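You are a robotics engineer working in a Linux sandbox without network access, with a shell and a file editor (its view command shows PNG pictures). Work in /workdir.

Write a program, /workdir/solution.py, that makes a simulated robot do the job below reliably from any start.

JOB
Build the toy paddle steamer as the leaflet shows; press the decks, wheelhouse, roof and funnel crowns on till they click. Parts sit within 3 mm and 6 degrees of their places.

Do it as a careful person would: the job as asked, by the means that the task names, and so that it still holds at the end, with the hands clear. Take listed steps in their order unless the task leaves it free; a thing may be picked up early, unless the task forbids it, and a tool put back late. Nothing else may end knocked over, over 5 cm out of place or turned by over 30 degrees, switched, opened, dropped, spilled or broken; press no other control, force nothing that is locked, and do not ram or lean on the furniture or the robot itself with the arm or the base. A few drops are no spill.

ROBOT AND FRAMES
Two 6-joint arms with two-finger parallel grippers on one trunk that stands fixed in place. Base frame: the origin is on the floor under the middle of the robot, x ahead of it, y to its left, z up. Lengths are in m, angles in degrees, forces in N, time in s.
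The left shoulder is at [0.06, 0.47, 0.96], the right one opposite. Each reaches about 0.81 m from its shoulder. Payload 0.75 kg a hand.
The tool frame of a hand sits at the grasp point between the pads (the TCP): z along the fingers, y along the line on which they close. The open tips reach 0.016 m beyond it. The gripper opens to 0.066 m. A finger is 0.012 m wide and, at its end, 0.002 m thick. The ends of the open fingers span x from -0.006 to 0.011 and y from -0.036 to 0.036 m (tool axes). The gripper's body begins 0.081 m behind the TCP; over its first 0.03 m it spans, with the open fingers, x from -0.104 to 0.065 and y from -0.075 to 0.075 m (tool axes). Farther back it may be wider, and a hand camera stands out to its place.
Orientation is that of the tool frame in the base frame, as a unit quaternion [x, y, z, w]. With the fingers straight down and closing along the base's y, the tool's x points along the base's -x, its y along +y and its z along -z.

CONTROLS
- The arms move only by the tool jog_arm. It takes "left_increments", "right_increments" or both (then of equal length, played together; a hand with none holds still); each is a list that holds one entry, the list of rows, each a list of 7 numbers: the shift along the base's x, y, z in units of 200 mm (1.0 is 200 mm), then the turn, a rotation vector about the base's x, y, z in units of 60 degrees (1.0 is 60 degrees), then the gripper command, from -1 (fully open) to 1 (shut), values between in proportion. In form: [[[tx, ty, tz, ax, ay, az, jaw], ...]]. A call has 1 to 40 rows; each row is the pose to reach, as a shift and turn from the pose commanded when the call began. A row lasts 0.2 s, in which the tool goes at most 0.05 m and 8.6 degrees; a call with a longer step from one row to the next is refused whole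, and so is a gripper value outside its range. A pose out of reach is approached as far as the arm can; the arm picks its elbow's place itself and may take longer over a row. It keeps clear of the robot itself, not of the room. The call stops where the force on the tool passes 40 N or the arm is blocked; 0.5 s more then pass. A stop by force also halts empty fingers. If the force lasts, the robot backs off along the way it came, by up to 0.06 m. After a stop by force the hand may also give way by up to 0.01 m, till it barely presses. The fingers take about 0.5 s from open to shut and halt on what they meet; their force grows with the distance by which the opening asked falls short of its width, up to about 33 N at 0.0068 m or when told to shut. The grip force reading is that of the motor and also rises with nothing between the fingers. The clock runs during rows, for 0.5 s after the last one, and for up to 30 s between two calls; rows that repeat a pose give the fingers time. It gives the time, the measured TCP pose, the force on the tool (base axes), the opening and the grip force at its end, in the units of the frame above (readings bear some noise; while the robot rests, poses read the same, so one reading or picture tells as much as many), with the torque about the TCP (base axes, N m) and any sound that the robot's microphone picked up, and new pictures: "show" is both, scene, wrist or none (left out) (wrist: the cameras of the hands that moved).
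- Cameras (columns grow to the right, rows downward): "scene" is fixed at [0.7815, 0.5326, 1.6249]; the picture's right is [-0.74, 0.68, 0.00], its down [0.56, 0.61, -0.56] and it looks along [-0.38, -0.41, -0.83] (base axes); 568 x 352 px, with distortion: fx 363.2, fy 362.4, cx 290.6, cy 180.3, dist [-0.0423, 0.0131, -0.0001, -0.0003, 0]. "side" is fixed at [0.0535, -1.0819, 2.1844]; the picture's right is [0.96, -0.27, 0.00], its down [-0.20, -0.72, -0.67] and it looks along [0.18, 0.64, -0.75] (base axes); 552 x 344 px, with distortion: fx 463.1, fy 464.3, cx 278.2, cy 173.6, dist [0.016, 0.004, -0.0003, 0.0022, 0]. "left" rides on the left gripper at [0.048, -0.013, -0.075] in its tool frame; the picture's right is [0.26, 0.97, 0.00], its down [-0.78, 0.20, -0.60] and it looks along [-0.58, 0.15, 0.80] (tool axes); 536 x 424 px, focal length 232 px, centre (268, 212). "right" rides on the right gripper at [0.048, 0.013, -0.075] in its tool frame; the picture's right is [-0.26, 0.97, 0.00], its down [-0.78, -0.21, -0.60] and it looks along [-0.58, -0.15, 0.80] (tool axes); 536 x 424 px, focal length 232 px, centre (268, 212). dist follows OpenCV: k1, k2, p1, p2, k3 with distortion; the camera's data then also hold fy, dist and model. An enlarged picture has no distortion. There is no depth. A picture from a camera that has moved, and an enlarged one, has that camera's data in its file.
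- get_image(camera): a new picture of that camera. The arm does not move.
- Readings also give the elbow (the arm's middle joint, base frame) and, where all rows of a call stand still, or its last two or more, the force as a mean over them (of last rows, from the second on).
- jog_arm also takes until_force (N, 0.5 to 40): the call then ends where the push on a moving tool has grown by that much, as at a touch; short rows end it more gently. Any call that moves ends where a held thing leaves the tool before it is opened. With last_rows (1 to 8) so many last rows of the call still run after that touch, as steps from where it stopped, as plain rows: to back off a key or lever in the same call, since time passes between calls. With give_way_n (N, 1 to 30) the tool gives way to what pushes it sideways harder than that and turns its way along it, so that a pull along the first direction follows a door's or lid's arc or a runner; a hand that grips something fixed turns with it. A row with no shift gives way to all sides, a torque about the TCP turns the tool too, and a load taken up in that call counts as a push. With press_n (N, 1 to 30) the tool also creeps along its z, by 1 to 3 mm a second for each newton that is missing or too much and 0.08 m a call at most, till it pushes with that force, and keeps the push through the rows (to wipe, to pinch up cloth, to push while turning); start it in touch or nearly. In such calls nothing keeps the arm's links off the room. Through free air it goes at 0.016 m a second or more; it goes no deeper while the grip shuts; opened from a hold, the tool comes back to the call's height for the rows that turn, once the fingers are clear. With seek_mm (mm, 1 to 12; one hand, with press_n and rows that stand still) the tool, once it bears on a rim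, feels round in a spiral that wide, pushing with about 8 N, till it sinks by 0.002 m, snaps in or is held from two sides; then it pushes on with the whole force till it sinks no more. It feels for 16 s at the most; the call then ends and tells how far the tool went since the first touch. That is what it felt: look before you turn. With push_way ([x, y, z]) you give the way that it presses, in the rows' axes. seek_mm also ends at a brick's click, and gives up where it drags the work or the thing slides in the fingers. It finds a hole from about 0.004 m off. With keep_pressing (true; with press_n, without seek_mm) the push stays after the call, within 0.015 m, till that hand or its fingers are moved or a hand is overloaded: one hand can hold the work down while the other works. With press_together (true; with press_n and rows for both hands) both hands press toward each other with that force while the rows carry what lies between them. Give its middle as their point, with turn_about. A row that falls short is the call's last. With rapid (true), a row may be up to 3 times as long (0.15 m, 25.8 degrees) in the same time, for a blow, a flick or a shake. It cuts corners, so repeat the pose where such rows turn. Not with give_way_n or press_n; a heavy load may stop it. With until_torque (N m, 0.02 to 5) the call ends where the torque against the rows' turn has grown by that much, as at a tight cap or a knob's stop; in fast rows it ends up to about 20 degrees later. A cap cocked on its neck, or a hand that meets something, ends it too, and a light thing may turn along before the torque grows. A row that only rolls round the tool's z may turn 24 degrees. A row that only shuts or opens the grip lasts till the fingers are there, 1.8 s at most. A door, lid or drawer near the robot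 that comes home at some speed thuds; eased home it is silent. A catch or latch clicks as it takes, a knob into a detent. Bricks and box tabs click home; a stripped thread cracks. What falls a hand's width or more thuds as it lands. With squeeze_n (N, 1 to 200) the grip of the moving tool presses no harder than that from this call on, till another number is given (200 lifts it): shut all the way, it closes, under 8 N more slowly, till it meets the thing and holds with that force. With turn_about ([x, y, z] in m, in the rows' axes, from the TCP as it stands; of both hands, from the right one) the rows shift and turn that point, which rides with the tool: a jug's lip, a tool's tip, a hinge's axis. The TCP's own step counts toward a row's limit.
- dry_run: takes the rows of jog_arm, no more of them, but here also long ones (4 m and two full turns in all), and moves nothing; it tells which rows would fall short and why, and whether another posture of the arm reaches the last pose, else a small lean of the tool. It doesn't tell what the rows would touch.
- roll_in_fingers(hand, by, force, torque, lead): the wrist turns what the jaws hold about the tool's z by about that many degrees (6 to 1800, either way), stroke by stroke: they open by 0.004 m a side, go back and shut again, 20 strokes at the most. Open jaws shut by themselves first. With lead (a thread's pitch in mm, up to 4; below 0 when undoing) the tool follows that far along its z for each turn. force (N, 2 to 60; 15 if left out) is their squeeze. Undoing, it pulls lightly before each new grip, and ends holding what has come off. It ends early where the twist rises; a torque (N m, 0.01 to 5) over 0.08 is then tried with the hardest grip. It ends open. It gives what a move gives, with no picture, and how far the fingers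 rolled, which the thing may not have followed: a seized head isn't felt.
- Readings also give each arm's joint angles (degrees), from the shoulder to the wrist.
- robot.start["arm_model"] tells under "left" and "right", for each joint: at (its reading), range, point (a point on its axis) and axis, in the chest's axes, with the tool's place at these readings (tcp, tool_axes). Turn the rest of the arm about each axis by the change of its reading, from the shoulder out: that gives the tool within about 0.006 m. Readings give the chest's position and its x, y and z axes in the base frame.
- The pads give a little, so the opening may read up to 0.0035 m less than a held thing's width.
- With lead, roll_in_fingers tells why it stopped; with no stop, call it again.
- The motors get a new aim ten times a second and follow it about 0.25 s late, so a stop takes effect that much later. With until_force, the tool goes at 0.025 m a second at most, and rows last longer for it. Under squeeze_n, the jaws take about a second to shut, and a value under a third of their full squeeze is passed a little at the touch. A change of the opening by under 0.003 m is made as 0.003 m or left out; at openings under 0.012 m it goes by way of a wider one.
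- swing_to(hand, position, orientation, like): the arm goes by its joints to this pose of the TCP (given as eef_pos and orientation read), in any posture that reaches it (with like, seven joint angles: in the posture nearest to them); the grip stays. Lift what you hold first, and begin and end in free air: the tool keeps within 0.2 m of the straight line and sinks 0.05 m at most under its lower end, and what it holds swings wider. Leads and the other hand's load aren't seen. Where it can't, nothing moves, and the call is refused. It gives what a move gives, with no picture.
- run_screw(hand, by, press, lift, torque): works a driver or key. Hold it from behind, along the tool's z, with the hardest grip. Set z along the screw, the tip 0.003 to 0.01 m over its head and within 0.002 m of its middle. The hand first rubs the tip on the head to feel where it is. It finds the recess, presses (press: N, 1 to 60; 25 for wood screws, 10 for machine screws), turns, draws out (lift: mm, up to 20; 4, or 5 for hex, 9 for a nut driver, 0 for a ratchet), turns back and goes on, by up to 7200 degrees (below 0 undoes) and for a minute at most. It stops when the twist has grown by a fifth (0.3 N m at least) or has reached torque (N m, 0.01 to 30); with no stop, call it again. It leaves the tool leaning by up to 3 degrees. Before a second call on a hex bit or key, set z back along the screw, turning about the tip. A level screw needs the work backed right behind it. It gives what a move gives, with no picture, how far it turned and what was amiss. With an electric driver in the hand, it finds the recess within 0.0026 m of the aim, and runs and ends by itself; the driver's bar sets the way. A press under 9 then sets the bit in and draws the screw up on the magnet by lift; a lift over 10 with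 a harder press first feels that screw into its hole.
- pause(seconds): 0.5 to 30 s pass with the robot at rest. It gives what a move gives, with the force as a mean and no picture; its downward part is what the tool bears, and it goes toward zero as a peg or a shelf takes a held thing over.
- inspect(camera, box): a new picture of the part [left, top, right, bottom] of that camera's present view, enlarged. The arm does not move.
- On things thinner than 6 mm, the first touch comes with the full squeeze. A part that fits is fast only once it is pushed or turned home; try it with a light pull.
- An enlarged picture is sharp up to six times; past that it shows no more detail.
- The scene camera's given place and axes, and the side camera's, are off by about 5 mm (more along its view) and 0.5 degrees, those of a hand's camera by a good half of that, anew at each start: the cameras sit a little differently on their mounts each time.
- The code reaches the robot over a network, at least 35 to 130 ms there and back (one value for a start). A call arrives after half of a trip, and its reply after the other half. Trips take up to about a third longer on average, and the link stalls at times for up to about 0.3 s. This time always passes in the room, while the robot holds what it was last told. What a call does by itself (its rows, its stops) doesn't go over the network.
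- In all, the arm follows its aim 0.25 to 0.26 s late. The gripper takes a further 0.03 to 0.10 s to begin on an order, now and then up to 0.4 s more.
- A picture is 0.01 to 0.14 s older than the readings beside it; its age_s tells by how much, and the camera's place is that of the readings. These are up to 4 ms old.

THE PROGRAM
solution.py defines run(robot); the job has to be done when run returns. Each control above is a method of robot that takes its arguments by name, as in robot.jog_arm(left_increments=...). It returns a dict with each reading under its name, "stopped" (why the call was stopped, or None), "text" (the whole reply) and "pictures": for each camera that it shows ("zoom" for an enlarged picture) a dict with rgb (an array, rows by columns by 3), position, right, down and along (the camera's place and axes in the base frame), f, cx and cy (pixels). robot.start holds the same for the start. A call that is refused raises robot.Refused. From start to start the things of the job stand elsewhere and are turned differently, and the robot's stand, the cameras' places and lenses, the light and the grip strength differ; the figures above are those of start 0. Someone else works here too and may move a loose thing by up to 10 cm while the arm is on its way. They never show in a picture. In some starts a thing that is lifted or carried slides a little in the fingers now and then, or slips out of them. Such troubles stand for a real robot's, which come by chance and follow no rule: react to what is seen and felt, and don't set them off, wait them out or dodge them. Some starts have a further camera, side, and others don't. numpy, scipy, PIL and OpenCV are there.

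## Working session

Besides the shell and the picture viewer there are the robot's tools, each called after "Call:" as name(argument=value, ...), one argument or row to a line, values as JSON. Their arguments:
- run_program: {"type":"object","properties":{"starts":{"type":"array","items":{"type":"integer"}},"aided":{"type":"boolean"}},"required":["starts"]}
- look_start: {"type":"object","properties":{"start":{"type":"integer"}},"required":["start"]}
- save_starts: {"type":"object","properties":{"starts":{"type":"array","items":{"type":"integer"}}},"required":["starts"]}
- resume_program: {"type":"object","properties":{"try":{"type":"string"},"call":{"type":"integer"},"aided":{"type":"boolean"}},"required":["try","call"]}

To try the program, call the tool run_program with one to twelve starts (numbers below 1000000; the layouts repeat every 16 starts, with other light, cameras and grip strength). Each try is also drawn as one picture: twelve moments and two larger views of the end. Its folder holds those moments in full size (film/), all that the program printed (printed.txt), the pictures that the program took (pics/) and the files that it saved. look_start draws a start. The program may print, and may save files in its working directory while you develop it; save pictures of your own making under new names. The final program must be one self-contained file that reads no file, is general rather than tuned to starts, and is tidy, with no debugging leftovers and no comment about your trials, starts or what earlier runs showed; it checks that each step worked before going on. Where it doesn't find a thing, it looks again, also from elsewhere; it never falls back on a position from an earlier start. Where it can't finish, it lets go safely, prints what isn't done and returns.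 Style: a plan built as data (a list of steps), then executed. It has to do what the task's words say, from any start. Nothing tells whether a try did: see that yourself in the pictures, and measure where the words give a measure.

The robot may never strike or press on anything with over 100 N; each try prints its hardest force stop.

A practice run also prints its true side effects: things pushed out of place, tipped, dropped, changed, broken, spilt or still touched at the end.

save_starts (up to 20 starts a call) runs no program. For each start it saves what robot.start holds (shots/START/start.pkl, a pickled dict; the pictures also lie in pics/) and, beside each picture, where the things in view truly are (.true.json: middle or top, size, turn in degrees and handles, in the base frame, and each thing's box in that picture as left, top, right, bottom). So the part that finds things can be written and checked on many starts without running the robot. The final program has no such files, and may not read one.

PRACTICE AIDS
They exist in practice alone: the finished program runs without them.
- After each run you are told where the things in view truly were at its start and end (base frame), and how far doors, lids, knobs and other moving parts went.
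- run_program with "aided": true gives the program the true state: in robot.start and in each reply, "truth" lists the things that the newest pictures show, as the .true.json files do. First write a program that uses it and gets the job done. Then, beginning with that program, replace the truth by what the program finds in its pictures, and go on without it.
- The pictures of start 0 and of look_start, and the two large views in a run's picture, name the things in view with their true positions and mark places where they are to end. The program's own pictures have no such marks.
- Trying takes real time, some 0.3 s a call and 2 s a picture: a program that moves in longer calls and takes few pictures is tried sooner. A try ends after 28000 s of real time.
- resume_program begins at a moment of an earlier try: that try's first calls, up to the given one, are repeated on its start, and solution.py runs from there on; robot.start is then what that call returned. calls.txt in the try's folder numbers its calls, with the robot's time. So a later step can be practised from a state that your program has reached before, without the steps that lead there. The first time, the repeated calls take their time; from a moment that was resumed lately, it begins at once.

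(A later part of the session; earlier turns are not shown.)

```bash
cd /workdir && cat src/d_sight.py src/e_belief.py
```

```text
from c_parts import *


# ---------------------------------------------------------------- pictures

WOOD = np.array([0.80, 0.69, 0.53], np.float32)     # the table's colour once balanced

# Ranges of hue (degrees), saturation and value in a balanced picture.
COLOURS = {
    'table': ((27, 38), (0.26, 0.56), (0.25, 1.20)),
    'beech': ((26, 38), (0.36, 0.72), (0.25, 1.20)),
    'red': ((-15, 10), (0.40, 1.00), (0.14, 1.30)),
    'orange': ((13, 27), (0.68, 1.00), (0.22, 1.30)),
    'yellow': ((35, 58), (0.64, 1.00), (0.25, 1.40)),
    'cream': ((42, 58), (0.41, 0.85), (0.40, 1.40)),
    'green': ((85, 142), (0.33, 1.00), (0.12, 1.20)),
    'teal': ((152, 198), (0.30, 1.00), (0.12, 1.20)),
    'blue': ((208, 242), (0.35, 1.00), (0.14, 1.30)),
    'brown': ((16, 27), (0.60, 0.95), (0.18, 0.68)),
    'white': ((-180, 180), (0.00, 0.21), (0.50, 2.00)),
    'pale': ((-180, 180), (0.00, 0.28), (0.45, 2.00)),
    'steel': ((-180, 180), (0.00, 0.17), (0.45, 2.00)),
    'grey': ((-180, 180), (0.00, 0.22), (0.18, 0.62)),
    'dusk': ((-180, 180), (0.00, 1.00), (0.00, 0.50)),
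    'black': ((-180, 180), (0.00, 1.00), (0.00, 0.28)),
}


def likeness(colour, hsv):
    """How well (0 to 1) each of these pixels passes for a colour."""
    if colour == 'striped':
        return np.maximum(likeness('orange', hsv), likeness('white', hsv))
    (h0, h1), (s0, s1), (v0, v1) = COLOURS[colour]
    hue = 180 - abs(180 - abs(hsv[..., 0] - (h0 + h1) / 2)) - (h1 - h0) / 2
    saturation = np.maximum(s0 - hsv[..., 1], hsv[..., 1] - s1)
    value = np.maximum(v0 - hsv[..., 2], hsv[..., 2] - v1)
    return np.clip(1 - np.maximum(hue / 4, np.maximum(saturation, value) / 0.08), 0, 1)


def camera_pose(picture):
    axes = np.array([picture['right'], picture['down'], picture['along']], float).T
    return frame(picture['position'], turn(turn_vector(axes)))


def wood_colour(picture):
    """The colour that the table has in a picture which shows much of it."""
    pixels = picture['rgb'][::4, ::4].astype(np.float32) / 255
    hue, saturation, value = cv2.split(cv2.cvtColor(pixels, cv2.COLOR_RGB2HSV))
    wooden = (abs(hue - 39) < 17) & (abs(saturation - 0.33) < 0.19) & (value > 0.35)
    return np.median(pixels[wooden & (value >= np.percentile(value[wooden], 30))], axis=0)


def sharpened(whole, tiles):
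    """A picture at twice its size, with (box, enlarged picture) tiles pasted in."""
    rgb = cv2.resize(whole['rgb'], None, fx=2, fy=2, interpolation=cv2.INTER_CUBIC)
    for (left, top, right, bottom), tile in tiles:
        part = rgb[2 * top:2 * bottom, 2 * left:2 * right]
        part[:] = np.minimum(cv2.resize(tile['rgb'], part.shape[1::-1]) * (part.mean() / tile['rgb'].mean()), 255)
    return dict(whole, rgb=rgb, **{key: 2 * whole[key] for key in ('f', 'cx', 'cy')})


class Picture:
    """A hand camera's picture, colour-balanced on the table's wood."""

    def __init__(self, picture, wood):
        self.focal = picture['f']
        self.centre = np.array([picture['cx'], picture['cy']]) - 0.5
        raw = cv2.GaussianBlur(picture['rgb'].astype(np.float32) / 255, (0, 0), 0.8)
        self.size = np.array(raw.shape[1::-1])
        self.rgb = raw * (WOOD / wood)

    def hsv(self):
        return cv2.cvtColor(self.rgb, cv2.COLOR_RGB2HSV)

    def map_of(self, colour):
        """How well each pixel passes for a colour, its surroundings considered."""
        like = likeness(colour, self.hsv)
        if colour == 'striped':
            for stripe in ('orange', 'white'):
                like *= ndimage.maximum_filter(like * likeness(stripe, self.hsv), round(self.focal / 12))
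            like = ndimage.grey_closing(like, 5)
        if colour == 'pale':
            around = cv2.medianBlur((self.hsv[..., 1] * 255).astype(np.uint8), min(round(self.focal / 5) | 1, 255))
            like *= np.clip((np.minimum(around / 255, 0.4) - self.hsv[..., 1] - 0.035) / 0.05, 0, 1)
        return like

    def project(self, points):
        """The pixels of points given in the camera's frame."""
        return points[..., :2] / np.maximum(points[..., 2:], 0.005) * self.focal + self.centre

    def rays(self, pixels):
        flat = (pixels - self.centre) / self.focal
        return unit(np.concatenate([flat, np.ones_like(flat[..., :1])], -1))

    def shows(self, pixels, border=3):
        return ((pixels >= border) & (pixels <= self.size - 1 - border)).all(-1)

    def sample(self, pixels):
        return cv2.remap(self.rgb, pixels.astype(np.float32), None, cv2.INTER_LINEAR,
                         borderMode=cv2.BORDER_REPLICATE)


# ---------------------------------------------------------------- fitting a shape to edges

class Outline:
    """Points on the edges that a shape would show; poses are in the camera's frame."""

    def __init__(self, picture, shape, pose, others):
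        segments = shape.segments(-pose[:3, 3] @ pose[:3, :3])
        distance = length(carry(pose, shape.middle))
        which, along = dotted(segments, max(shape.radius / 45, 1 * MM, 3 * distance / picture.focal))
        step = segments[which, 1] - segments[which, 0]
        local = segments[which, 0] + along[:, None] * step
        points = carry(pose, local)
        placed = [(shape, pose)] + others
        rows = np.flatnonzero(picture.shows(picture.project(points)))
        step = unit(step) @ pose[:3, :3].T
        grazing = 1 / np.maximum(length(np.cross(step, unit(points))), 0.25)
        rows = rows[cast(placed, unit(points[rows]))[0] > length(points[rows]) - 1.3 * MM * grazing[rows]]
        points, step, count = points[rows], step[rows], len(rows)
        pixels = picture.project(points)
        tangent = unit(picture.project(points + step * 0.1 * MM) - pixels)
        across = tangent[:, ::-1] * (1, -1)
        gap = np.maximum(0.4 * MM * picture.focal / points[:, 2:], 1.3)
        sides = np.concatenate([pixels - gap * across, pixels + gap * across])
        depth, owner, colour, normal = (
            values.reshape(2, count, *values.shape[1:]) for values in cast(placed, picture.rays(sides)))
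        depth = np.minimum(depth, 9) - length(points)
        slack = (1.5 * MM + 4 * gap[:, 0] * points[:, 2] / picture.focal) * grazing[rows]
        rim = (colour[0] != colour[1]) | (owner[0] != owner[1])
        crease = (np.sum(normal[0] * normal[1], -1) < 0.8) | (abs(depth[0] - depth[1]) > slack)
        own = ((owner == 0) & (abs(depth) < 1.5 * slack)).any(0)
        covered = ((owner > 0) & (depth < -slack)).any(0)
        keep = (rim | crease) & own & ~covered
        self.which, self.along = which[rows][keep], along[rows][keep]
        self.local, self.pixels, self.across = local[rows][keep], pixels[keep], across[keep]
        self.colours = colour[:, keep]
        self.contrast = self.colours[0] != self.colours[1]

    def evidence(self, picture, reach):
        """For each point, how much each offset across the edge looks like that edge.

        Gives the scores (zero but at gradient peaks) and the offsets' sub-pixel places.
        """
        steps = np.arange(-reach - 3, reach + 4)
        grid = self.pixels[:, None] + steps[:, None] * self.across[:, None]
        along = (self.across[:, ::-1] * (1, -1))[:, None]
        rgb = (picture.sample(grid - along) + picture.sample(grid + along)) / 2
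        slope = length(rgb[:, 2:] - rgb[:, :-2])
        before, here, after = slope[:, 1:-3], slope[:, 2:-2], slope[:, 3:-1]
        peak = (here >= before) & (here > after)
        place = steps[3:-3] + np.where(peak, (after - before) / (4 * here - 2 * (before + after) + 1e-9), 0)
        hsv = cv2.cvtColor(rgb, cv2.COLOR_RGB2HSV)
        like = np.zeros((2,) + rgb.shape[:2])
        for colour in set(self.colours.ravel()):
            for side, chosen in enumerate(self.colours == colour):
                like[side, chosen] = likeness(colour, hsv[chosen])
        own = np.stack([like[0, :, :-6], like[1, :, 6:]])
        beyond = np.stack([like[0, :, 6:], like[1, :, :-6]])
        own = np.maximum(own, np.stack([like[0, :, 1:-5], like[1, :, 5:-1]]))
        own = np.where((self.colours == 'table')[..., None], np.maximum(own, 0.7 * (1 - beyond[::-1])), own)
        fitting = (0.25 + 0.75 * own[0]) * (0.25 + 0.75 * own[1])
        strength = here ** 2 / (here ** 2 + 0.035 ** 2)
        return peak * strength * fitting * np.where(self.contrast, 1, 0.6)[:, None], place

    def offsets(self, picture, pose):
        """The points' offsets across their edges at this pose, and the rates by twist."""
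        points = carry(pose, self.local)
        offset = np.sum((picture.project(points) - self.pixels) * self.across, 1)
        depth = points[:, 2:]
        rate = np.c_[self.across, -np.sum(self.across * points[:, :2] / depth, 1)] * picture.focal / depth
        return offset, np.c_[rate, np.cross(points - pose[:3, 3], rate)]


@dataclass
class Fit:
    pose: np.ndarray            # in the camera's frame
    information: np.ndarray     # what the edges tell about a twist of that pose
    pull: np.ndarray            # and which way they pull it
    quality: float              # the share of the outline that was found
    outline: Outline


DRAWS = np.random.default_rng(0).standard_normal((5, 400, 6))


def root(covariance):
    values, vectors = np.linalg.eigh(covariance)
    return vectors * np.sqrt(np.maximum(values, 1e-14))


def best_draw(score, rates, start):
    """The whitened twist near `start` under which the outline meets most evidence."""
    reach = score.shape[1] // 2
    rows = np.arange(0, len(score), 1 + len(score) // 200)
    score, rates = score[rows], rates[rows]
    steps = np.arange(-reach, reach + 1)
    best, mean, scatter = start, start, np.eye(6) * 1.2
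    for draws in DRAWS:
        blur = max(1.0, 0.35 * np.median(length(rates @ scatter)))
        kernel = np.exp(-0.5 * ((steps[:, None] - steps) / blur) ** 2)
        soft = np.pad((score ** 3 @ kernel ** 3) ** (1 / 3), ((0, 0), (1, 1)))
        tries = np.vstack([best, mean + draws @ scatter.T])
        columns = np.clip(np.rint((tries - start) @ rates.T).astype(int) + reach + 1, 0, 2 * reach + 2)
        merit = soft[np.arange(len(rows)), columns].mean(1) - 0.004 * np.sum(tries ** 2, 1)
        elite = tries[np.argsort(-merit)[:20]]
        best, mean = elite[0], elite[:8].mean(0)
        scatter = root((elite - mean).T @ (elite - mean) / len(elite) + 0.03 * scatter @ scatter.T)
    return best


def fit_shape(picture, shape, pose, covariance, others):
    """Fit a shape to the picture's edges, from a pose known to within `covariance`."""
    scale = root(covariance)
    state = np.zeros(6)
    for coarse in (True, True, False):
        outline = Outline(picture, shape, nudged(pose, scale @ state), others)
        if len(outline.local) < 12:
            return None
        rates = outline.offsets(picture, nudged(pose, scale @ state))[1] @ scale
        doubt = np.percentile(length(rates), 80)
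        score, place = outline.evidence(picture, int(np.clip(3 * doubt + 4, 6, 60)) if coarse else 6)
        if coarse:
            state = best_draw(score, rates, state)
        noise = np.hypot(0.35, 0.12 * MM * picture.focal / carry(pose, outline.local)[:, 2])
        rows = np.arange(len(score))
        for width in (4, 3, 2, 1.5, 1.5):
            offset, rates = outline.offsets(picture, nudged(pose, scale @ state))
            miss = place - offset[:, None]
            merit = score / (1 + (miss / (width * noise[:, None])) ** 2 / 2) ** 2
            choice = merit.argmax(1)
            miss, merit = miss[rows, choice], merit[rows, choice]
            weight = merit / noise ** 2 / (1 + merit.sum() / 30)
            information, pull = rates.T @ (rates * weight[:, None]), rates.T @ (weight * miss)
            change = np.linalg.solve(scale.T @ information @ scale + np.eye(6), scale.T @ pull - state)
            state = state + change
        if np.percentile(abs(offset), 90) < 2.5:
            break
    outline.found, outline.merit, outline.miss = place[rows, choice], merit, miss  # DEV
    worth = np.where(outline.contrast, 1, 0.3)
    quality = np.average(np.minimum(merit / 0.35, 1), weights=worth)
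    return Fit(nudged(pose, scale @ state), information, pull - information @ scale @ change, quality, outline)
from d_sight import *


# ---------------------------------------------------------------- arm kinematics

SHOULDERS = {'left': np.array([0.06, 0.47, 0.96]), 'right': np.array([0.06, -0.47, 0.96])}
AXES = (Z, Y, Y, X, Y, X)
LINKS = np.array([(0, 0, 0), (0.05955, 0, 0.3), (0.3, 0, 0), (0, 0, 0), (0, 0, 0), (0.1998, 0, 0)])
TOOL_AXES = np.array([[0, 0, 1.0], [0, 1, 0], [-1, 0, 0]])


def forward(angles):
    """The tool's pose from the shoulder at these joint angles, and its twist for each joint's turn."""
    point, rotation, axes, points = np.zeros(3), np.eye(3), [], []
    for axis, angle, link in zip(AXES, angles, LINKS):
        axes.append(rotation @ axis)
        points.append(point)
        rotation = rotation @ turn(axis * angle)
        point = point + rotation @ link
    return frame(point, rotation @ TOOL_AXES), np.c_[np.cross(axes, point - points), axes].T


def joints_for(poses):
    """The joint angles for one tool pose or a stack of them; NaN where out of reach."""
    wrist = poses[..., :3, 3] - LINKS[5, 0] * poses[..., :3, 2]
    span, upper, fore = length(wrist), length(LINKS[1]), LINKS[2, 0]
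    crook = math.atan2(LINKS[1, 0], LINKS[1, 2])
    with np.errstate(invalid='ignore'):
        bend = np.arccos((span ** 2 - upper ** 2 - fore ** 2) / (2 * upper * fore))
        rise = np.arccos((span ** 2 + upper ** 2 - fore ** 2) / (2 * span * upper))
    waist = np.arctan2(wrist[..., 1], wrist[..., 0])
    shoulder = math.pi / 2 - crook - rise - np.arcsin(wrist[..., 2] / span)
    elbow = bend + crook - math.pi / 2
    dip = shoulder + elbow
    ahead = np.stack([np.cos(waist) * np.cos(dip), np.sin(waist) * np.cos(dip), -np.sin(dip)], -1)
    beside = np.stack([-np.sin(waist), np.cos(waist), 0 * waist], -1)
    rest = np.stack([ahead, beside, np.cross(ahead, beside)], -2) @ poses[..., :3, :3] @ TOOL_AXES.T
    return np.stack([waist, shoulder, elbow,
                     np.arctan2(rest[..., 1, 0], -rest[..., 2, 0]),
                     np.arccos(np.clip(rest[..., 0, 0], -1, 1)),
                     np.arctan2(rest[..., 0, 1], rest[..., 0, 2])], -1)


# ---------------------------------------------------------------- what is believed

class Belief:
    """One Kalman filter over the arms' errors, the table's height and all things' poses."""

    def __init__(self):
        self.mean, self.covariance = np.zeros(0), np.zeros((0, 0))

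    def new_slot(self):
        self.mean, self.covariance = np.pad(self.mean, (0, 6)), np.pad(self.covariance, (0, 6))
        return slice(len(self.mean) - 6, len(self.mean))

    def reset(self, slot, covariance):
        self.mean[slot] = self.covariance[slot] = self.covariance[:, slot] = 0
        self.covariance[slot, slot] = covariance

    def absorb(self, observer, node, pose, information, pull=np.zeros(6)):
        """Take in a measurement of the node's pose in the observer's frame."""
        prior = self.mean
        for _ in range(2):
            expected, rates = node.seen_from(observer)
            shared = self.covariance @ rates.T
            gain = shared @ np.linalg.inv(np.eye(6) + information @ rates @ shared)
            miss = twist_between(pose, expected) + rates @ (prior - self.mean)
            self.mean = prior + gain @ (pull - information @ miss)
        reduced = self.covariance - gain @ information @ shared.T
        self.covariance = (reduced + reduced.T) / 2


class Node:
    """A frame whose pose in its parent's frame is a base pose and an uncertain twist."""

    def __init__(self, belief, parent, base, covariance):
        self.belief, self.slot = belief, belief.new_slot()
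        self.put(parent, base, covariance)

    def put(self, parent, base, covariance):
        self.parent, self.base = parent, base
        self.belief.reset(self.slot, covariance)

    @property
    def local(self):
        return nudged(self.base, self.belief.mean[self.slot])

    @property
    def pose(self):
        return self.parent.pose @ self.local if self.parent else self.local

    def rates(self):
        """The frame's twist for a change of each entry of the belief."""
        rates = np.zeros((6, len(self.belief.mean)))
        if not self.parent:
            rates[:, self.slot] = np.eye(6)
            return rates
        rotation = self.parent.pose[:3, :3]
        rates[:, self.slot] = in_axes(rotation)
        return rates + lever(rotation @ self.local[:3, 3]) @ self.parent.rates()

    def seen_from(self, other):
        """The frame's pose in another frame, and the rates of that."""
        own, theirs = self.pose, other.pose
        rates = self.rates() - lever(own[:3, 3] - theirs[:3, 3]) @ other.rates()
        return inverse(theirs) @ own, in_axes(theirs[:3, :3].T) @ rates

    def doubt_from(self, other):
        """The frame's pose in another frame, and the covariance of that."""
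        pose, rates = self.seen_from(other)
        return pose, rates @ self.belief.covariance @ rates.T

    def loosen(self, covariance):
        self.belief.covariance[self.slot, self.slot] += covariance

    def fade(self, share, covariance):
        """Forget this share of what is known about the twist, which then has `covariance`."""
        belief, keep = self.belief, math.sqrt(1 - share)
        belief.mean[self.slot] *= keep
        belief.covariance[self.slot] *= keep
        belief.covariance[:, self.slot] *= keep
        self.loosen(covariance * share)

    def attach(self, parent):
        """From now on ride with another frame, from the present pose."""
        pose, rates = self.seen_from(parent)
        shared = rates @ self.belief.covariance
        self.parent, self.base = parent, pose
        self.belief.mean[self.slot] = 0
        self.belief.covariance[self.slot], self.belief.covariance[:, self.slot] = shared, shared.T
        self.belief.covariance[self.slot, self.slot] = shared @ rates.T


class Linkage(Node):
    """An arm's tool frame: its joints stand at their readings plus uncertain offsets."""

    def __init__(self, belief, shoulder):
        super().__init__(belief, shoulder, None, np.diag((np.array([0.7, 0.5, 0.6, 2, 1.7, 2.5]) * DEG) ** 2))
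        self.angles, self.cache = np.zeros(6), (None, None)

    @property
    def offsets(self):
        return self.belief.mean[self.slot]

    def solved(self):
        angles = self.angles + self.offsets
        if not np.array_equal(angles, self.cache[0]):
            self.cache = angles, forward(angles)
        return self.cache[1]

    @property
    def local(self):
        return self.solved()[0]

    def rates(self):
        rates = super().rates()
        rates[:, self.slot] = rates[:, self.slot] @ self.solved()[1]
        return rates
```

```bash
cd /workdir && cat src/f_arm.py src/g_bench.py src/i_look.py
```

```text
from e_belief import *


# ---------------------------------------------------------------- driving an arm

STIFFNESS = np.array([43, 265, 227, 78, 37, 10.4])              # of the joints, N m per radian
PLAY = np.array([0.26, 0.78, 0.48, 0.08, 0.15, 0.28]) * DEG     # how far a joint trails its command
JITTER = np.array([0.06, 0.12, 0.18, 0.13, 0.2, 0.2]) * DEG     # and how much that scatters
PINCH = np.array([3.1, 0, 15.5]) * MM                           # where the fingertips hold, in the tool
WIDEST = 66 * MM
STEADY = dict(give_way_n=30)                                    # the arm tracks small steps best this way


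@functools.cache
def finger_pair(gap):
    """The fingers in the tool's frame, this many millimetres apart."""
    tip = (17.2, -1.9, 8.2, 0.06, 1.66), (-40, -21.9, 19.3, 5.5, 27.2)
    root = (-39.9, -22, 23, 5.5, 27), (-48, -26, 28, 6.3, 28), (-57, -27, 29, 7, 28), (-82, -21, 22, 7.5, 28)
    return Shape(*[
        Solid('black', Loft([[(x, sign * (y + gap / 2), z) for x, y in ((x0, y0), (x1, y0), (x1, y1), (x0, y1))]
                             for z, x0, x1, y0, y1 in levels]), exact=levels is tip)
        for levels in (tip, root) for sign in (1, -1)])


def sag(angles):
    """How far its own weight turns each joint from its command."""
    upper = LINKS[1, 0] * math.cos(angles[1]) + LINKS[1, 2] * math.sin(angles[1])
    fore = LINKS[2, 0] * math.cos(angles[1] + angles[2])
    torque = -2.5 * forward(angles)[1][2] + (0, 15 * upper + 4.5 * fore, 4.5 * fore, 0, 0, 0)
    return torque / STIFFNESS


class Mishap(Exception):
    """Something did not go as planned; the step may be tried again."""


class Arm:
    def __init__(self, robot, belief, side):
        self.robot, self.side = robot, side
        self.shoulder = Node(belief, None, frame(SHOULDERS[side]), spread(7, 4, 4, 0.4, 0.4, 0))
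        self.linkage = Linkage(belief, self.shoulder)
        self.tool = Node(belief, self.linkage, at(), spread(0, 0, 0, 0, 0, 0))
        self.read(robot.start)
        mount = inverse(self.reading) @ camera_pose(robot.start['pictures'][side])
        self.camera = Node(belief, self.tool, mount, spread(2.5, 2.5, 3, 0.2, 0.2, 0.2))
        self.mountings = []
        self.command = self.angles - sag(self.angles)
        self.play = PLAY.copy()
        self.servo_doubt = np.array([np.diag([play, play / 4]) ** 2 for play in PLAY])
        self.gap = WIDEST
        self.load = None
        self.clicked = False

    def read(self, reply):
        self.reply, self.opening = reply, reply[f'{self.side}_opening']
        self.locate(frame(reply[f'{self.side}_eef_pos'], Rotation.from_quat(reply[f'{self.side}_orientation']).as_matrix()))

    def read_picture(self, picture):
        """The arm may have settled since its last reading; a picture's camera pose tells where."""
        self.mountings.append(twist_between(self.camera.base, inverse(self.reading) @ camera_pose(picture)))
        self.locate(camera_pose(picture) @ inverse(nudged(self.camera.base, np.median(self.mountings, 0))))

    def locate(self, reading):
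        self.reading, self.angles = reading, joints_for(shifted(reading, -SHOULDERS[self.side]))
        self.suppose(self.angles)

    def suppose(self, angles):
        """Set the arm's model to these joint readings."""
        travel = length(angles - self.linkage.angles)
        if travel:
            self.tool.fade(min(travel / (20 * DEG), 1), spread(0.3, 0.3, 0.3, 0.1, 0.1, 0.1))
            self.tool.loosen(spread(0.1, 0.1, 0.1, 0.04, 0.04, 0.04))
            self.linkage.angles = angles

    def angles_for(self, poses):
        """The joint readings at which the tool truly has these poses."""
        return joints_for(inverse(self.shoulder.pose) @ poses) - self.linkage.offsets

    def pose_at(self, angles):
        return self.shoulder.pose @ forward(angles + self.linkage.offsets)[0]

    @property
    def fingers(self):
        return finger_pair(round(self.opening / MM * 2) / 2)

    def send(self, commands, **options):
        """Command the joints through these angles, one row each."""
        steps = []
        for before, after in zip([self.command] + commands, commands):
            twist = twist_between(forward(before)[0], forward(after)[0])
            count = 1 + int(max(length(twist[:3]) / (46 * MM), length(twist[3:]) / (8 * DEG)))
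            steps += list(np.linspace(before, after, count + 1)[1:])
        for first in range(0, len(steps), 40):
            origin, rows = forward(self.command)[0], []
            for self.command in steps[first:first + 40]:
                twist = twist_between(origin, forward(self.command)[0])
                rows.append([*twist[:3] / 0.2, *twist[3:] / (60 * DEG), 1 - 2 * self.gap / WIDEST])
            self.read(self.robot.jog_arm(**{f'{self.side}_increments': [np.array(rows).tolist()]}, **options))
            self.clicked |= any(word in str(self.reply.get('heard')) for word in ('snap', 'click'))
            if self.reply['stopped']:
                self.command = self.angles - sag(self.angles) / 2
                self.servo_doubt[:, 0, 0] += (3 * DEG) ** 2
                raise Mishap(self.reply['stopped'])

    def follow(self, path, speed=0.16, free=True, **options):
        """Take the joints along a path of angles, allowing for their sag and play."""
        path = np.array([self.angles, *path])
        poses = [forward(angles)[0] for angles in path]
        twists = np.array([twist_between(*pair) for pair in zip(poses, poses[1:])])
        rows = np.r_[0, np.cumsum(np.maximum(length(twists[:, :3]) / (0.2 * speed), length(twists[:, 3:]) / (6 * DEG)))]
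        count = math.ceil(rows[-1] + 0.5)
        times = np.minimum(np.arange(1, count + 1) / (count - 0.5), 1) * rows[-1]
        commands, before = [], self.angles
        lean = np.clip((self.command - self.angles + sag(self.angles)) / self.play, -0.99, 0.99)
        for angles in np.stack([np.interp(times, rows, column) for column in path.T], 1):
            moving = abs(angles - before) > JITTER / 2
            lean, before = np.where(moving, np.sign(angles - before), lean), np.where(moving, angles, before)
            commands.append(angles - sag(angles) + lean * self.play)
        self.send(commands + commands[-1:], **options)
        if free:
            self.learn_servo(lean, length(path[-1] - path[0]))

    def learn_servo(self, lean, travel):
        """From where a free move ended, correct each joint's supposed command and its play."""
        lead = self.command - self.angles + sag(self.angles)
        lean = np.where((abs(lean) < 1) & (abs(lead) > self.play), np.sign(lead), lean)
        self.servo_doubt[:, 0, 0] += JITTER ** 2 * min(0.15 + travel / (10 * DEG), 4)
        for joint in np.flatnonzero(abs(lean) == 1):
            shared = self.servo_doubt[joint] @ (1, lean[joint])
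            gain = shared / (shared @ (1, lean[joint]) + JITTER[joint] ** 2)
            miss = lead[joint] - lean[joint] * self.play[joint]
            self.command[joint] -= gain[0] * miss
            self.play[joint] = np.clip(self.play[joint] + gain[1] * miss, PLAY[joint] / 2, PLAY[joint] * 1.6)
            self.servo_doubt[joint] -= np.outer(gain, shared)

    def slide(self, pose, speed=0.1, free=True):
        """Take the tool straight to a pose."""
        start = self.pose_at(self.angles)
        twist = twist_between(start, pose @ inverse(self.tool.local))
        count = 1 + int(length(twist[:3]) / (8 * MM))
        self.follow([self.angles_for(nudged(start, twist * (k + 1) / count)) for k in range(count)],
                    speed, free, **STEADY)

    def grip(self, gap, **options):
        self.gap = gap
        self.send([self.command], **STEADY, **options)

    def push(self, force, point, rows=5):
        """Lean on what the tool touches at a point with this force."""
        rates = in_axes(self.shoulder.pose[:3, :3]) @ self.linkage.solved()[1]
        torque = force @ (lever(point - self.tool.pose[:3, 3]) @ rates)[:3]
        goal = self.angles - sag(self.angles) + torque / STIFFNESS
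        self.send(list(np.linspace(self.command, goal, rows + 1)[1:]))
from f_arm import *


# ---------------------------------------------------------------- the things on the table

class Thing(Node):
    def __init__(self, kind, parent, base, covariance):
        super().__init__(parent.belief, parent, base, covariance)
        self.kind, self.shape = kind, kind.shape
        self.riders, self.whole = [], kind.shape

    def take_aboard(self, part):
        """From now on be recognised together with a part that was fitted."""
        pose = inverse(self.pose) @ part.pose
        self.riders.append(part)
        self.whole = Shape(*self.whole.solids, *(solid.moved(pose) for solid in part.shape.solids))

    @property
    def corners(self):
        return carry(self.pose, self.shape.corners)

    @property
    def middle(self):
        return carry(self.pose, self.shape.middle)

    @property
    def upright(self):
        return abs(self.pose[2, 2]) > 0.95


class View(Picture):
    """A picture together with how the arm stood when it was taken."""

    def __init__(self, picture, wood, arm):
        super().__init__(picture, wood)
        arm.read_picture(picture)
        self.arm, self.angles, self.fingers = arm, arm.angles, arm.fingers

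    @property
    def camera(self):
        return self.arm.pose_at(self.angles) @ self.arm.camera.local

    def scene(self, things):
        """The things and the fingers as (shape, pose in the camera's frame)."""
        inward = inverse(self.camera)
        return ([(thing.shape, inward @ thing.pose) for thing in things]
                + [(self.fingers, inverse(self.arm.camera.local))])

    def covers(self, things):
        """For each colour, a generous mask of where the things and the fingers have it."""
        masks = {}
        for shape, pose in self.scene(things):
            for solid in shape.solids:
                corners = carry(pose, solid.body.corners)
                if corners[:, 2].min() > 0 or shape is self.fingers:
                    polygon = cv2.convexHull(np.rint(self.project(corners)).astype(np.int32))
                    mask = masks.setdefault(solid.colour, np.zeros(self.size[::-1], np.uint8))
                    cv2.polylines(cv2.fillConvexPoly(mask, polygon, 1), [polygon], True, 1, 3 + round(self.focal / 150))
        return masks


GOOD_FIT = 0.45


class Bench:
    """The table, the things on it and the two arms, as far as they are known."""

    def __init__(self, robot):
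        self.robot, self.belief = robot, Belief()
        self.table = Node(self.belief, None, at(z=740), spread(0, 0, 10, 0, 0, 0))
        self.arms = [Arm(robot, self.belief, side) for side in SHOULDERS]
        self.wood = {}
        self.things = []
        self.ground = None

    def note(self, *words): pass  # DEV
    def noted_fit(self, *words): pass  # DEV
    @property
    def floor(self):
        return self.table.pose[2, 3]

    def photograph(self, arm, points=None):
        """A picture from the arm's camera, enlarged about these points if any are given."""
        box = None
        if points is not None:
            whole = self.robot.start['pictures'][arm.side]
            size = np.array(whole['rgb'].shape[1::-1])
            seen = carry(inverse(arm.camera.pose), points)
            pixels = seen[:, :2] / np.maximum(seen[:, 2:], 0.01) * whole['f'] + (whole['cx'], whole['cy'])
            low, high = np.clip([pixels.min(0), pixels.max(0)], 0, size)
            half = size / 2 * np.clip(((high - low + 24) / size).max(), 1 / 6, 1)
            middle = np.clip((low + high) / 2, half, size - half)
            if half[0] < 0.45 * size[0]:
                box = [round(value) for value in (*middle - half, *middle + half)]
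        if box:
            picture = self.robot.inspect(camera=arm.side, box=box)['pictures']['zoom']
        else:
            picture = self.robot.get_image(camera=arm.side)['pictures'][arm.side]
        return View(picture, self.wood[arm], arm)

    def measure(self, view, thing, slack=None):
        """Refine a thing's pose from a view; tells how well it fits, or None if it is hidden.

        `slack` is the covariance of a jump that the thing may have made.
        """
        def fitted():
            fit = fit_shape(view, thing.whole, *thing.doubt_from(arm.camera), others)
            return fit if fit and len(fit.outline.local) >= 16 else None

        arm, others = view.arm, view.scene(other for other in self.things if other not in [thing] + thing.riders)
        arm.suppose(view.angles)
        fit = fitted()
        if fit and slack is not None:
            covariance = self.belief.covariance.copy()
            thing.loosen(slack)
            rival = fitted()
            if rival and rival.quality > max(fit.quality + 0.04, GOOD_FIT):
                self.note('JUMP', thing.kind.name, '%.2f>%.2f' % (rival.quality, fit.quality))  # DEV
                fit = rival
            else:
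                self.belief.covariance = covariance
        self.noted_fit(view, thing, fit)  # DEV
        if fit and fit.quality > GOOD_FIT:
            self.belief.absorb(arm.camera, thing, fit.pose, fit.information, fit.pull)
        arm.suppose(arm.angles)
        return fit.quality if fit else None

    def measure_fingers(self, view):
        """Find from the fingers' picture how the camera sits on its hand."""
        arm = view.arm
        fit = fit_shape(view, view.fingers, *arm.tool.doubt_from(arm.camera), [])
        if fit and fit.quality > GOOD_FIT:
            self.belief.absorb(arm.camera, arm.tool, fit.pose, fit.information / 3, fit.pull / 3)
from h_plan import *


# ---------------------------------------------------------------- getting about and taking stock

# Places to look from with the left hand (x, y, lean); the right hand has their mirror images.
STATIONS = [(0.27, 0.36, 0), (0.27, 0.20, 0), (0.30, 0.04, 0), (0.44, 0.06, 15),
            (0.52, 0.20, 10), (0.50, 0.36, 0), (0.36, 0.50, 0), (0.38, 0.28, 0)]
LOOKING_HEIGHT = 0.96
PARKING = (0.3, 0.4, 1.0)
WRIST = -Z * LINKS[5, 0]
SWAY = 12 * MM * np.array([X, -X, Y, -Y])
LEDGES = (0, 4, 12, 18, 28, 36, 45, 62, 69)     # heights at which a fallen part may lie (mm)


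def stance(arm, x, y, z, lean=0):
    """A pose with the fingers about downward, mirrored for the right arm."""
    side = np.sign(SHOULDERS[arm.side][1])
    return frame((x, side * y, z), turn(-Z * side * 15 * DEG) @ turn(Y * (180 - lean) * DEG))


class Lookout(Bench):
    """A bench whose arms move clear of things and look for them."""

    def __init__(self, robot):
        super().__init__(robot)
        self.fitted = {'table': self.table}
        self.parked = set()
        self.random = np.random.default_rng(0)

    def of_kind(self, kind):
        return [thing for thing in self.things if thing.kind is kind]

    @property
    def loose(self):
        return [thing for thing in self.things if thing.kind not in (HULL, RACK) and thing not in self.fitted.values()]

    @property
    def missing(self):
        return [kind for kind in dict.fromkeys(KIT) if len(self.of_kind(kind)) < KIT.count(kind)]

    def relief(self, without=None):
        return Relief([(thing.shape, thing.pose) for thing in self.things if thing is not without], self.ground, self.floor)

    def route(self, arm, goal):
        """Joint angles that lead up, across and down to the goal, or to the nearest safe place above it."""
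        start, end = arm.pose_at(arm.angles), arm.angles_for(goal)
        if np.isnan(end).any():
            raise Mishap('a place is out of reach')
        rotations = np.array([arm.pose_at(angles)[:3, :3] for angles in np.linspace(arm.angles, end, 60)])
        poses = frame(np.linspace(carry(start, WRIST), carry(goal, WRIST), 60) - rotations @ WRIST, rotations)
        if self.ground:
            points = [HAND_BODY, finger_points(round(max(arm.gap, arm.opening) / MM))]
            points += [carry(arm.load.local, skin_points(arm.load.shape))] if arm.load else []
            relief, points = self.relief(arm.load), carry_all(poses, np.concatenate(points))
            need = poses[:, 2, 3] + 12 * MM - np.min([relief.headroom(points + sway) for sway in SWAY], 0)
            need = np.minimum(np.maximum.accumulate(need), np.maximum.accumulate(need[::-1])[::-1])
            poses[:, 2, 3] = np.maximum(poses[:, 2, 3], ndimage.maximum_filter1d(need, 9))
        wrists = carry_all(poses, WRIST[None])[:, 0] - arm.shoulder.pose[:3, 3]
        poses = shifted(poses, -unit(wrists) * (length(wrists)[:, None] - 0.598).clip(0))
        return arm.angles_for(np.r_[shifted(start, np.linspace(0 * Z, poses[0, :3, 3] - start[:3, 3], 8)), poses])

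    def park(self, arm):
        if arm not in self.parked:
            arm.follow(self.route(arm, stance(arm, *PARKING)))
            self.parked.add(arm)

    def travel(self, arm, goal):
        self.park(self.arms[arm is self.arms[0]])
        self.parked.discard(arm)
        arm.follow(self.route(arm, goal))

    def panorama(self, arm, pose):
        """A wide view from this pose, sharpened where it shows things far away."""
        self.travel(arm, pose)
        whole = self.robot.get_image(camera=arm.side)['pictures'][arm.side]
        tiles = [(box, self.robot.inspect(camera=arm.side, box=box)['pictures']['zoom'])
                 for box in ([20, 0, 288, 212], [248, 0, 516, 212])]
        view = View(sharpened(whole, tiles), self.wood.setdefault(arm, wood_colour(whole)), arm)
        self.measure_fingers(view)
        return view

    def find_rack(self, views):
        """The rack is as wooden as the table, so it is found from the mast and the ring on it."""
        for mast, ring in zip(self.of_kind(MAST), self.of_kind(RING)):
            x, y = ring.local[:2, 3] - mast.local[:2, 3]
            rack = Thing(RACK, self.table, at(*mast.local[:2, 3] / MM, yaw=math.atan2(y, x) / DEG), spread(3, 3, 0.1, 0.05, 0.05, 2))
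            self.things.append(rack)
            for view in views:
                self.measure(view, rack)
            self.fitted['rack'] = rack

    def find_boat(self, views):
        """Find the hull with all that is fitted to it so far."""
        known = self.fitted.get('hull')
        clues = [Clues(view, Kind('boat', known.whole, 'red') if known else HULL, self.things) for view in views]
        found = [pair for clue in clues for pair in search([clue], self.ground, self.floor, (HULL.up,), (0,))[:1]]
        for _, pose in sorted(found, key=lambda pair: -pair[0])[:5]:
            if adopt(self, clues, pose, spread(15, 15, 0.1, 0.05, 0.05, 5), GOOD_FIT):
                if known:
                    known.put(self.table, self.things.pop().local, spread(1.5, 1.5, 0.1, 0.05, 0.05, 1))
                    self.things += [known] + known.riders
                return

    def find_parts(self, kind, views, fallen):
        """Look in the views for the missing parts of a kind, standing as at first or lying anyhow."""
        clues = [Clues(view, kind, self.things) for view in views]
        ups, lifts = (kind.rests, LEDGES) if fallen else ((kind.up,), kind.lifts)
        tilt = 12 if fallen or kind is WHEEL else 3 if any(lifts) else 0.05
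        for merit, pose in search(clues, self.ground, self.floor, ups, lifts):
            if kind in self.missing and merit > 0.15:
                adopt(self, clues, pose, spread(4, 4, 0.1 + tilt / 4, tilt, tilt, max(tilt, 5)), max(GOOD_FIT, 0.9 - merit))

    def review(self, views):
        """Forget the loose things that are not where they were, and find what is missing."""
        for thing in self.loose:
            near = [view for view in views if length(view.camera[:3, 3] - thing.middle) < 0.4]
            qualities = [quality for view in near if (quality := self.measure(view, thing)) is not None]
            if len(qualities) > 1 and max(qualities) < GOOD_FIT:
                self.note('GONE', thing.kind.name, qualities)  # DEV
                self.things.remove(thing)
        for fallen in (False, True):
            for kind in self.missing:
                if kind is HULL:
                    self.find_boat(views)
                elif kind is RACK:
                    self.find_rack(views)
                else:
                    self.find_parts(kind, views, fallen)

    def take_stock(self):
        """Look over the whole table with both hands and find the kit."""
        views = [self.panorama(arm, stance(arm, x, y, LOOKING_HEIGHT, lean)) for arm in self.arms[::-1] for x, y, lean in STATIONS]
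        self.ground = Ground(views, self.things, self.floor)
        self.find_boat(views)
        self.ground = Ground(views, self.things, self.floor)
        self.review(views)
        self.ground = Ground(views, self.things, self.floor)
        self.note('stock', [kind.name for kind in self.missing], self.floor)  # DEV
        if self.missing:
            self.hunt(np.array([0.45, 0.3, 0]))

    def hunt(self, near):
        """Look from new places, first from around a point, until nothing is missing."""
        views, (dx, dy) = [], self.random.uniform(-0.03, 0.03, 2)
        for arm in sorted(self.arms, key=lambda arm: stretch(arm, near)):
            poses = [stance(arm, x + dx, y + dy, LOOKING_HEIGHT - 0.02, lean) for x, y, lean in STATIONS]
            poses.sort(key=lambda pose: length((pose[:3, 3] + 0.1 * X - near)[:2]))
            for group in (poses[:3], poses[3:]):
                views += [self.panorama(arm, pose) for pose in group if not np.isnan(arm.angles_for(pose)).any()]
                self.review(views)
                self.note('hunt', [kind.name for kind in self.missing])  # DEV
                if not self.missing:
                    return
```

```bash
cd /workdir && cat src/h_plan.py
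```

```text
from g2_search import *


# ---------------------------------------------------------------- keeping clear of things

CLEARANCES = np.array([0, 1, 2, 3, 5, 8]) * MM
CROWDING = np.array([np.inf, 12, 5, 2.5, 1, 0.4, 0])    # the cost of keeping none, one, ... of them
STAND_SLOPE, STAND_HEIGHT = 2.0, 0.28


class Relief:
    """The height of the table, the leaflet stands and some things, on a grid of millimetres."""

    def __init__(self, placed, ground, floor):
        self.ground, self.corner = ground, ground.GRID[0, 0, :2]
        behind = cv2.resize(ground.behind, None, fx=ground.CELL / MM, fy=ground.CELL / MM)
        heights = np.minimum(STAND_SLOPE * (behind - 3 * MM).clip(0), STAND_HEIGHT) + np.float32(floor)
        self.layers = [heights]
        for shape, pose in placed:
            cells = self.cells(carry(pose, shape.corners))
            (x0, y0), (x1, y1) = np.min(cells, 1), np.max(cells, 1) + 1
            beneath = np.mgrid[x0:x1, y0:y1].reshape(2, -1).T * MM + self.corner
            eye = carry(pose, shape.middle) + 100 * Z
            rays = unit(np.insert(beneath, 2, floor, 1) - eye)
            top = eye[2] + cast([(shape, shifted(pose, -eye))], rays)[0] * rays[:, 2]
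            heights[x0:x1, y0:y1] = np.maximum(heights[x0:x1, y0:y1], top.reshape(x1 - x0, y1 - y0))
        for step in np.diff(CLEARANCES):
            disc = cv2.getStructuringElement(cv2.MORPH_ELLIPSE, (2 * round(step / MM) + 1,) * 2)
            self.layers.append(cv2.dilate(self.layers[-1], disc) + np.float32(step / 2))

    def cells(self, points):
        return tuple(np.clip((points[..., axis] - self.corner[axis]) / MM + 0.5, 0, size - 1).astype(int)
                     for axis, size in enumerate(self.layers[0].shape))

    def headroom(self, points, layer=-1):
        """How far each set of points could sink before it touches a layer."""
        return (points[..., 2] - self.layers[layer][self.cells(points)]).min(-1)

    def crowding(self, poses, gap):
        """The cost of the clearance that the hand keeps at each of these poses."""
        fingers, body = carry_all(poses, finger_points(round(gap / MM))), carry_all(poses, HAND_BODY)
        cells = np.ravel_multi_index(self.cells(fingers), self.layers[0].shape)
        cost = CROWDING[sum((fingers[..., 2] > layer.take(cells)).all(-1) for layer in self.layers)]
        overhang = self.ground.behind[self.ground.cells(body[..., ::5, :])].max(-1)
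        return np.where(self.headroom(body) > 0, cost + overhang / 0.04, np.inf)


@functools.cache
def finger_points(gap):
    """Points on the fingers, in the tool's frame, when they are this many millimetres apart."""
    points = []
    for solid in finger_pair(gap).solids:
        first, last = solid.body.outlines[[0, -1]]
        for share in (0, 0.05, 0.12, 0.2, 0.3, 0.42, 0.56, 0.7, 0.85) if solid.exact else (0, 0.3, 0.6):
            outline = (first + share * (last - first)) * (1 if solid.exact else (1.3, 1, 1))
            count = 2 if solid.exact and share < 0.25 else 4
            points += [outline + k / count * (np.roll(outline, 1, 0) - outline) for k in range(count)]
    return np.concatenate(points)


def box_points(x0, x1, half_y, z0, z1):
    """Points on the sides and the front of a box in the tool's frame (mm)."""
    grid = np.mgrid[x0:x1:1j * ((x1 - x0) // 18 + 2), -half_y:half_y:1j * (half_y // 9 + 2), z0:z1:1j * ((z0 - z1) // 22 + 2)]
    shell = np.ones(grid.shape[1:], bool)
    shell[1:-1, 1:-1, 1:] = False
    return grid[:, shell].T * MM


HAND_BODY = np.concatenate([box_points(-28, 28, 77, -79, -112), box_points(36, 70, 34, -64, -112),
                            box_points(-106, -36, 32, -84, -140), box_points(-40, 45, 40, -125, -215)])


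@functools.cache
def skin_points(shape):
    """Points all over the convex skin of a shape."""
    hull = ConvexHull(shape.corners)
    shares = np.random.default_rng(0).dirichlet([0.6] * 3, 300)
    points = np.r_[shape.corners, (shares @ hull.points[hull.simplices]).reshape(-1, 3)]
    return points[np.unique(points // (7 * MM), axis=0, return_index=True)[1]]


# ---------------------------------------------------------------- choosing grasps

LOWEST = np.array([-120, -70, -55, -165, 19, -165]) * DEG
HIGHEST = np.array([120, 66, 80, 165, 118, 165]) * DEG
OPENINGS = ((16 * MM, 0), (10 * MM, 0.3), (6 * MM, 1))      # how much wider than a part to open, and the cost


@dataclass
class Grasps:
    poses: np.ndarray       # of the tool in the part's frame, by grasp and by look-alike turn of the part
    widths: np.ndarray
    costs: np.ndarray       # by grasp and by opening


@functools.cache
def grasps_of(kind):
    """All the ways in which the hand can hold a part without touching the rest of it."""
    poses, widths, costs = [], [], []
    pitches = Rotation.from_rotvec(np.outer(np.arange(0, 360, 5), Y * DEG)).as_matrix()
    for point, heading, width, cost in kind.pinches:
        if heading == 'up':
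            bases = [turn(X * 90 * DEG), turn(-X * 90 * DEG)]
        else:
            headings = np.arange(0, 360, 15) if heading is None else np.array([heading, heading + 180])
            bases = [turn(Z * (angle - 90) * DEG) for angle in headings[:max(1, len(headings) // kind.symmetry)]]
        rotations = (np.array(bases)[:, None] @ pitches).reshape(-1, 3, 3)
        for pose in frame(np.array(point) * MM - rotations @ PINCH, rotations):
            row = []
            for spare, extra in OPENINGS[::-1]:
                points = carry(pose, finger_points(round(min(width * MM + spare, WIDEST) / MM)))
                if any(kind.shape.contains(points + shift * MM) for shift in (pose[:3, 2] / 2, 2 * pose[:3, 1], -2 * pose[:3, 1])):
                    break
                row.insert(0, cost + extra)
            if row and not kind.shape.contains(carry(pose, HAND_BODY)):
                poses.append(kind.turns @ pose)
                widths.append(width * MM)
                costs.append([np.inf] * (len(OPENINGS) - len(row)) + row)
    return Grasps(np.array(poses), np.array(widths), np.array(costs))


def strain(arm, poses):
    """How awkward these tool poses, and those a little above them, are for the arm; inf if out of reach."""
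    result, downward = np.full(poses.shape[:-2], np.inf), poses[..., 2, 2] < -0.5
    poses = poses[downward]
    sight = unit(poses[:, :3, :3] @ (PINCH - arm.camera.base[:3, 3]))
    total = (np.arccos(np.minimum(-poses[:, 2, 2], 1)) / (22 * DEG)) ** 2 + 5 * np.maximum(-sight[:, 2] - 0.85, 0)
    for lift in (0, 50):
        angles = arm.angles_for(at(z=lift) @ poses)
        spare = np.minimum(angles - LOWEST, HIGHEST - angles).min(-1)
        total += np.where(spare > 0, np.exp(-abs(spare) / (8 * DEG)), np.inf)
    result[downward] = total
    return result


@dataclass
class Holds:
    """For each grasp of a part at one pose: its cost, its best look-alike, the tool's pose and the gap."""
    costs: np.ndarray
    twins: np.ndarray
    tools: np.ndarray
    gaps: np.ndarray


def holds(arm, relief, grasps, pose, skews=(0,)):
    """Rate the grasps of a part at a pose; the closing fingers may have to turn it by one of `skews`."""
    count, pinch = len(grasps.poses), frame(PINCH)
    square = pose @ grasps.poses @ pinch
    poses = np.concatenate([frame(square[..., :3, 3], turn(Z * skew * DEG) @ square[..., :3, :3]) for skew in skews], 1)
    poses = poses @ inverse(pinch)
    strains = strain(arm, poses) + np.repeat(np.abs(skews) / 2, square.shape[1])
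    costs, gaps = np.full(strains.shape, np.inf), np.zeros(strains.shape)
    for width, (opening, (spare, _)) in itertools.product(set(grasps.widths), enumerate(OPENINGS)):
        least = strains + np.where(grasps.widths == width, grasps.costs[:, opening], np.inf)[:, None]
        for column in np.argsort(least, 1).T:
            rows = np.flatnonzero(least[np.arange(count), column] + 0.2 < costs.min(1))
            if not len(rows):
                break
            chosen, gap = (rows, column[rows]), min(width + spare, WIDEST)
            total = least[chosen] + relief.crowding(poses[chosen], gap)
            gaps[chosen] = np.where(total < costs[chosen], gap, gaps[chosen])
            costs[chosen] = np.minimum(total, costs[chosen])
    best = np.arange(count), costs.argmin(1)
    return Holds(costs[best], best[1] % square.shape[1], poses[best], gaps[best])


# ---------------------------------------------------------------- choosing places and routes

HANDLING = 5    # the cost of one more pick and place


def stretch(arm, points, axes=None):
    """A quick guess at the strain of working at these points, the hand leaning only along `axes` if given."""
    offset = (points - SHOULDERS[arm.side])[..., :2]
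    way, least = unit(offset) if axes is None else axes[..., :2], np.inf
    for tilt in range(-50, 51, 10):
        wrist = length(offset - 0.215 * math.sin(tilt * DEG) * way)
        least = np.minimum(least, (tilt / 22) ** 2 + np.exp(np.maximum(wrist - 0.565, 0.25 - wrist) / 0.015))
    return least


def places(kind, ups, ground, floor, taken):
    """Poses at which a part could rest on the table, by attitude and spot, and the room around each."""
    rotations = attitudes(kind, ups)
    spots = ground.GRID[::4, ::4][ground.depth[::4, ::4] > 30 * MM]
    heights = floor - (kind.shape.corners @ rotations[:, 2].T).min(0)
    poses = frame(spots + heights[:, None, None] * Z, rotations[:, None])
    room = np.minimum(ndimage.distance_transform_edt(~ground.under(taken)) * ground.CELL, ground.depth)
    outline = skin_points(kind.shape)
    outline = outline[::1 + len(outline) // 150]
    return poses, np.array([room[ground.cells(carry_all(row, outline))].min(-1) for row in poses])


def resting_places(bench, thing, ups, taken):
    """A choice of free places on the table that suit either arm or both, and what each costs."""
    poses, room = places(thing.kind, ups, bench.ground, bench.floor, taken)
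    costs = np.where(room > 8 * MM, 8 * np.exp(-room.clip(0) / 0.022), np.inf)
    costs += 3 * length(poses[..., :3, 3] - thing.pose[:3, 3]) + 5 * np.exp(-bench.ground.inland(poses[..., 3]) / 0.03)
    costs += np.where(abs(poses[..., 2, 2]) > 0.9, {MAST: np.inf, PILLAR: 2 * HANDLING}.get(thing.kind, 0), 0)
    left, right = (stretch(arm, poses[0, :, :3, 3]) for arm in bench.arms)
    chosen = {pair for guess in (2 * left, left + right, (left + right) / 3, 2 * right)
              for pair in enumerate((costs + guess).argmin(1))}
    return {Step('table', thing.kind, 'table', inverse(bench.table.pose) @ poses[pair], 0): costs[pair]
            for pair in sorted(chosen) if costs[pair] < np.inf}


def berth_gap(sites, thing):
    """How much room, beyond what the hand needs, a loose part has beside a hull at each of these sites."""
    outline = thing.corners[ConvexHull(thing.corners[:, :2]).vertices]
    local = (np.r_[outline, (outline + np.roll(outline, 1, 0)) / 2] - sites[..., None, :3, 3]) @ sites[..., :3, :3]
    gap = length(np.stack([local[..., 0] - local[..., 0].clip(-125 * MM, 102 * MM), local[..., 1]], -1)).min(-1) - 36 * MM
    built = itertools.takewhile(lambda step: step.kind is not thing.kind, PLAN)
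    return gap - 14 * MM - 0.25 * max((BERTHS[step.name][2, 3] for step in built), default=0)


def building_site(bench, hull):
    """Where the hull should stand for the arms to reach all seats with the least handling."""
    loose = [thing for thing in bench.things if thing.kind not in (HULL, RACK)]
    sites, room = places(HULL, (HULL.up,), bench.ground, bench.floor,
                         [thing.corners for thing in bench.things if thing.kind is RACK])
    costs = np.r_[0, HANDLING + 8 * np.exp(-room[room > 15 * MM] / 0.022)]
    sites = np.r_[[hull.pose], sites[room > 15 * MM]]
    costs += (np.arccos(np.clip(sites[:, :3, 0] @ hull.pose[:3, 0], -1, 1)) / (70 * DEG)) ** 2
    for kind in {step.kind for step in PLAN}:
        for thing, step in zip((thing for thing in loose if thing.kind is kind), (step for step in PLAN if step.kind is kind)):
            berths, square = sites @ BERTHS[step.name], kind in (MOTOR, BALLAST, MAIN_DECK, WHEEL, SALOON)
            fetch = np.array([[stretch(arm, thing.middle)] for arm in bench.arms])
            bring = np.array([stretch(arm, berths[:, :3, 3], sites[:, :3, 0] if square else None) for arm in bench.arms])
            passed = 2 * (fetch.min() + bring.min(0)) + HANDLING * {MAST: 20, PILLAR: 4, MAIN_DECK: 6}.get(kind, 2)
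            gap = berth_gap(sites, thing)
            direct = 2 * np.maximum(fetch, bring).min(0) + HANDLING * 2 * np.exp(-gap.clip(0) / 0.012)
            costs += np.where(gap > 0, np.minimum(direct, passed), passed)
    bench.site_costs = costs  # DEV
    return sites[costs.argmin()]


@dataclass
class Leg:
    """One pick and place."""
    arm: Arm
    thing: Thing
    step: Step              # where it leads
    cost: float             # of the whole route
    width: float
    reach: np.ndarray       # the tool's pose in the part's frame before the fingers close
    grasp: np.ndarray       # and after
    twin: np.ndarray        # the look-alike turn of the part that is to match the seat
    gaps: tuple             # how wide to open when taking it and when leaving it


def first_leg(arms, relief, thing, stops):
    """The start of the cheapest way to bring a part to a final stop, or None.

    A stop is (its step, its pose, its cost, whether it is final).
    """
    steps, poses, extras, finals = zip((None, thing.pose, 0, False), *stops)
    grasps = grasps_of(thing.kind)
    skews = (0,) if thing.kind.symmetry == ROUND and thing.upright else (0, 5, -5, 10, -10, 16, -16, 22, -22)
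    rated = [[holds(arm, relief, grasps, pose, (0,) if index else skews) for index, pose in enumerate(poses)]
             for arm in arms]
    costs = np.array([[hold.costs for hold in row] for row in rated])
    legs = np.array([(costs[:, [start]] + costs).min((0, 2)) for start in range(len(poses))]) + HANDLING + extras
    totals, following, _ = csgraph.dijkstra(legs.T, indices=np.flatnonzero(finals), min_only=True, return_predecessors=True)
    if totals[0] == np.inf:
        return None
    stop = following[0]
    side, row = np.unravel_index((costs[:, 0] + costs[:, stop]).argmin(), costs[:, 0].shape)
    start, end = rated[side][0], rated[side][stop]
    grasp, last = (grasps.poses[row, hold.twins[row]] for hold in (start, end))
    return Leg(arms[side], thing, steps[stop], totals[0], grasps.widths[row], inverse(thing.pose) @ start.tools[row],
               grasp, grasp @ inverse(last), (start.gaps[row], end.gaps[row]))
```

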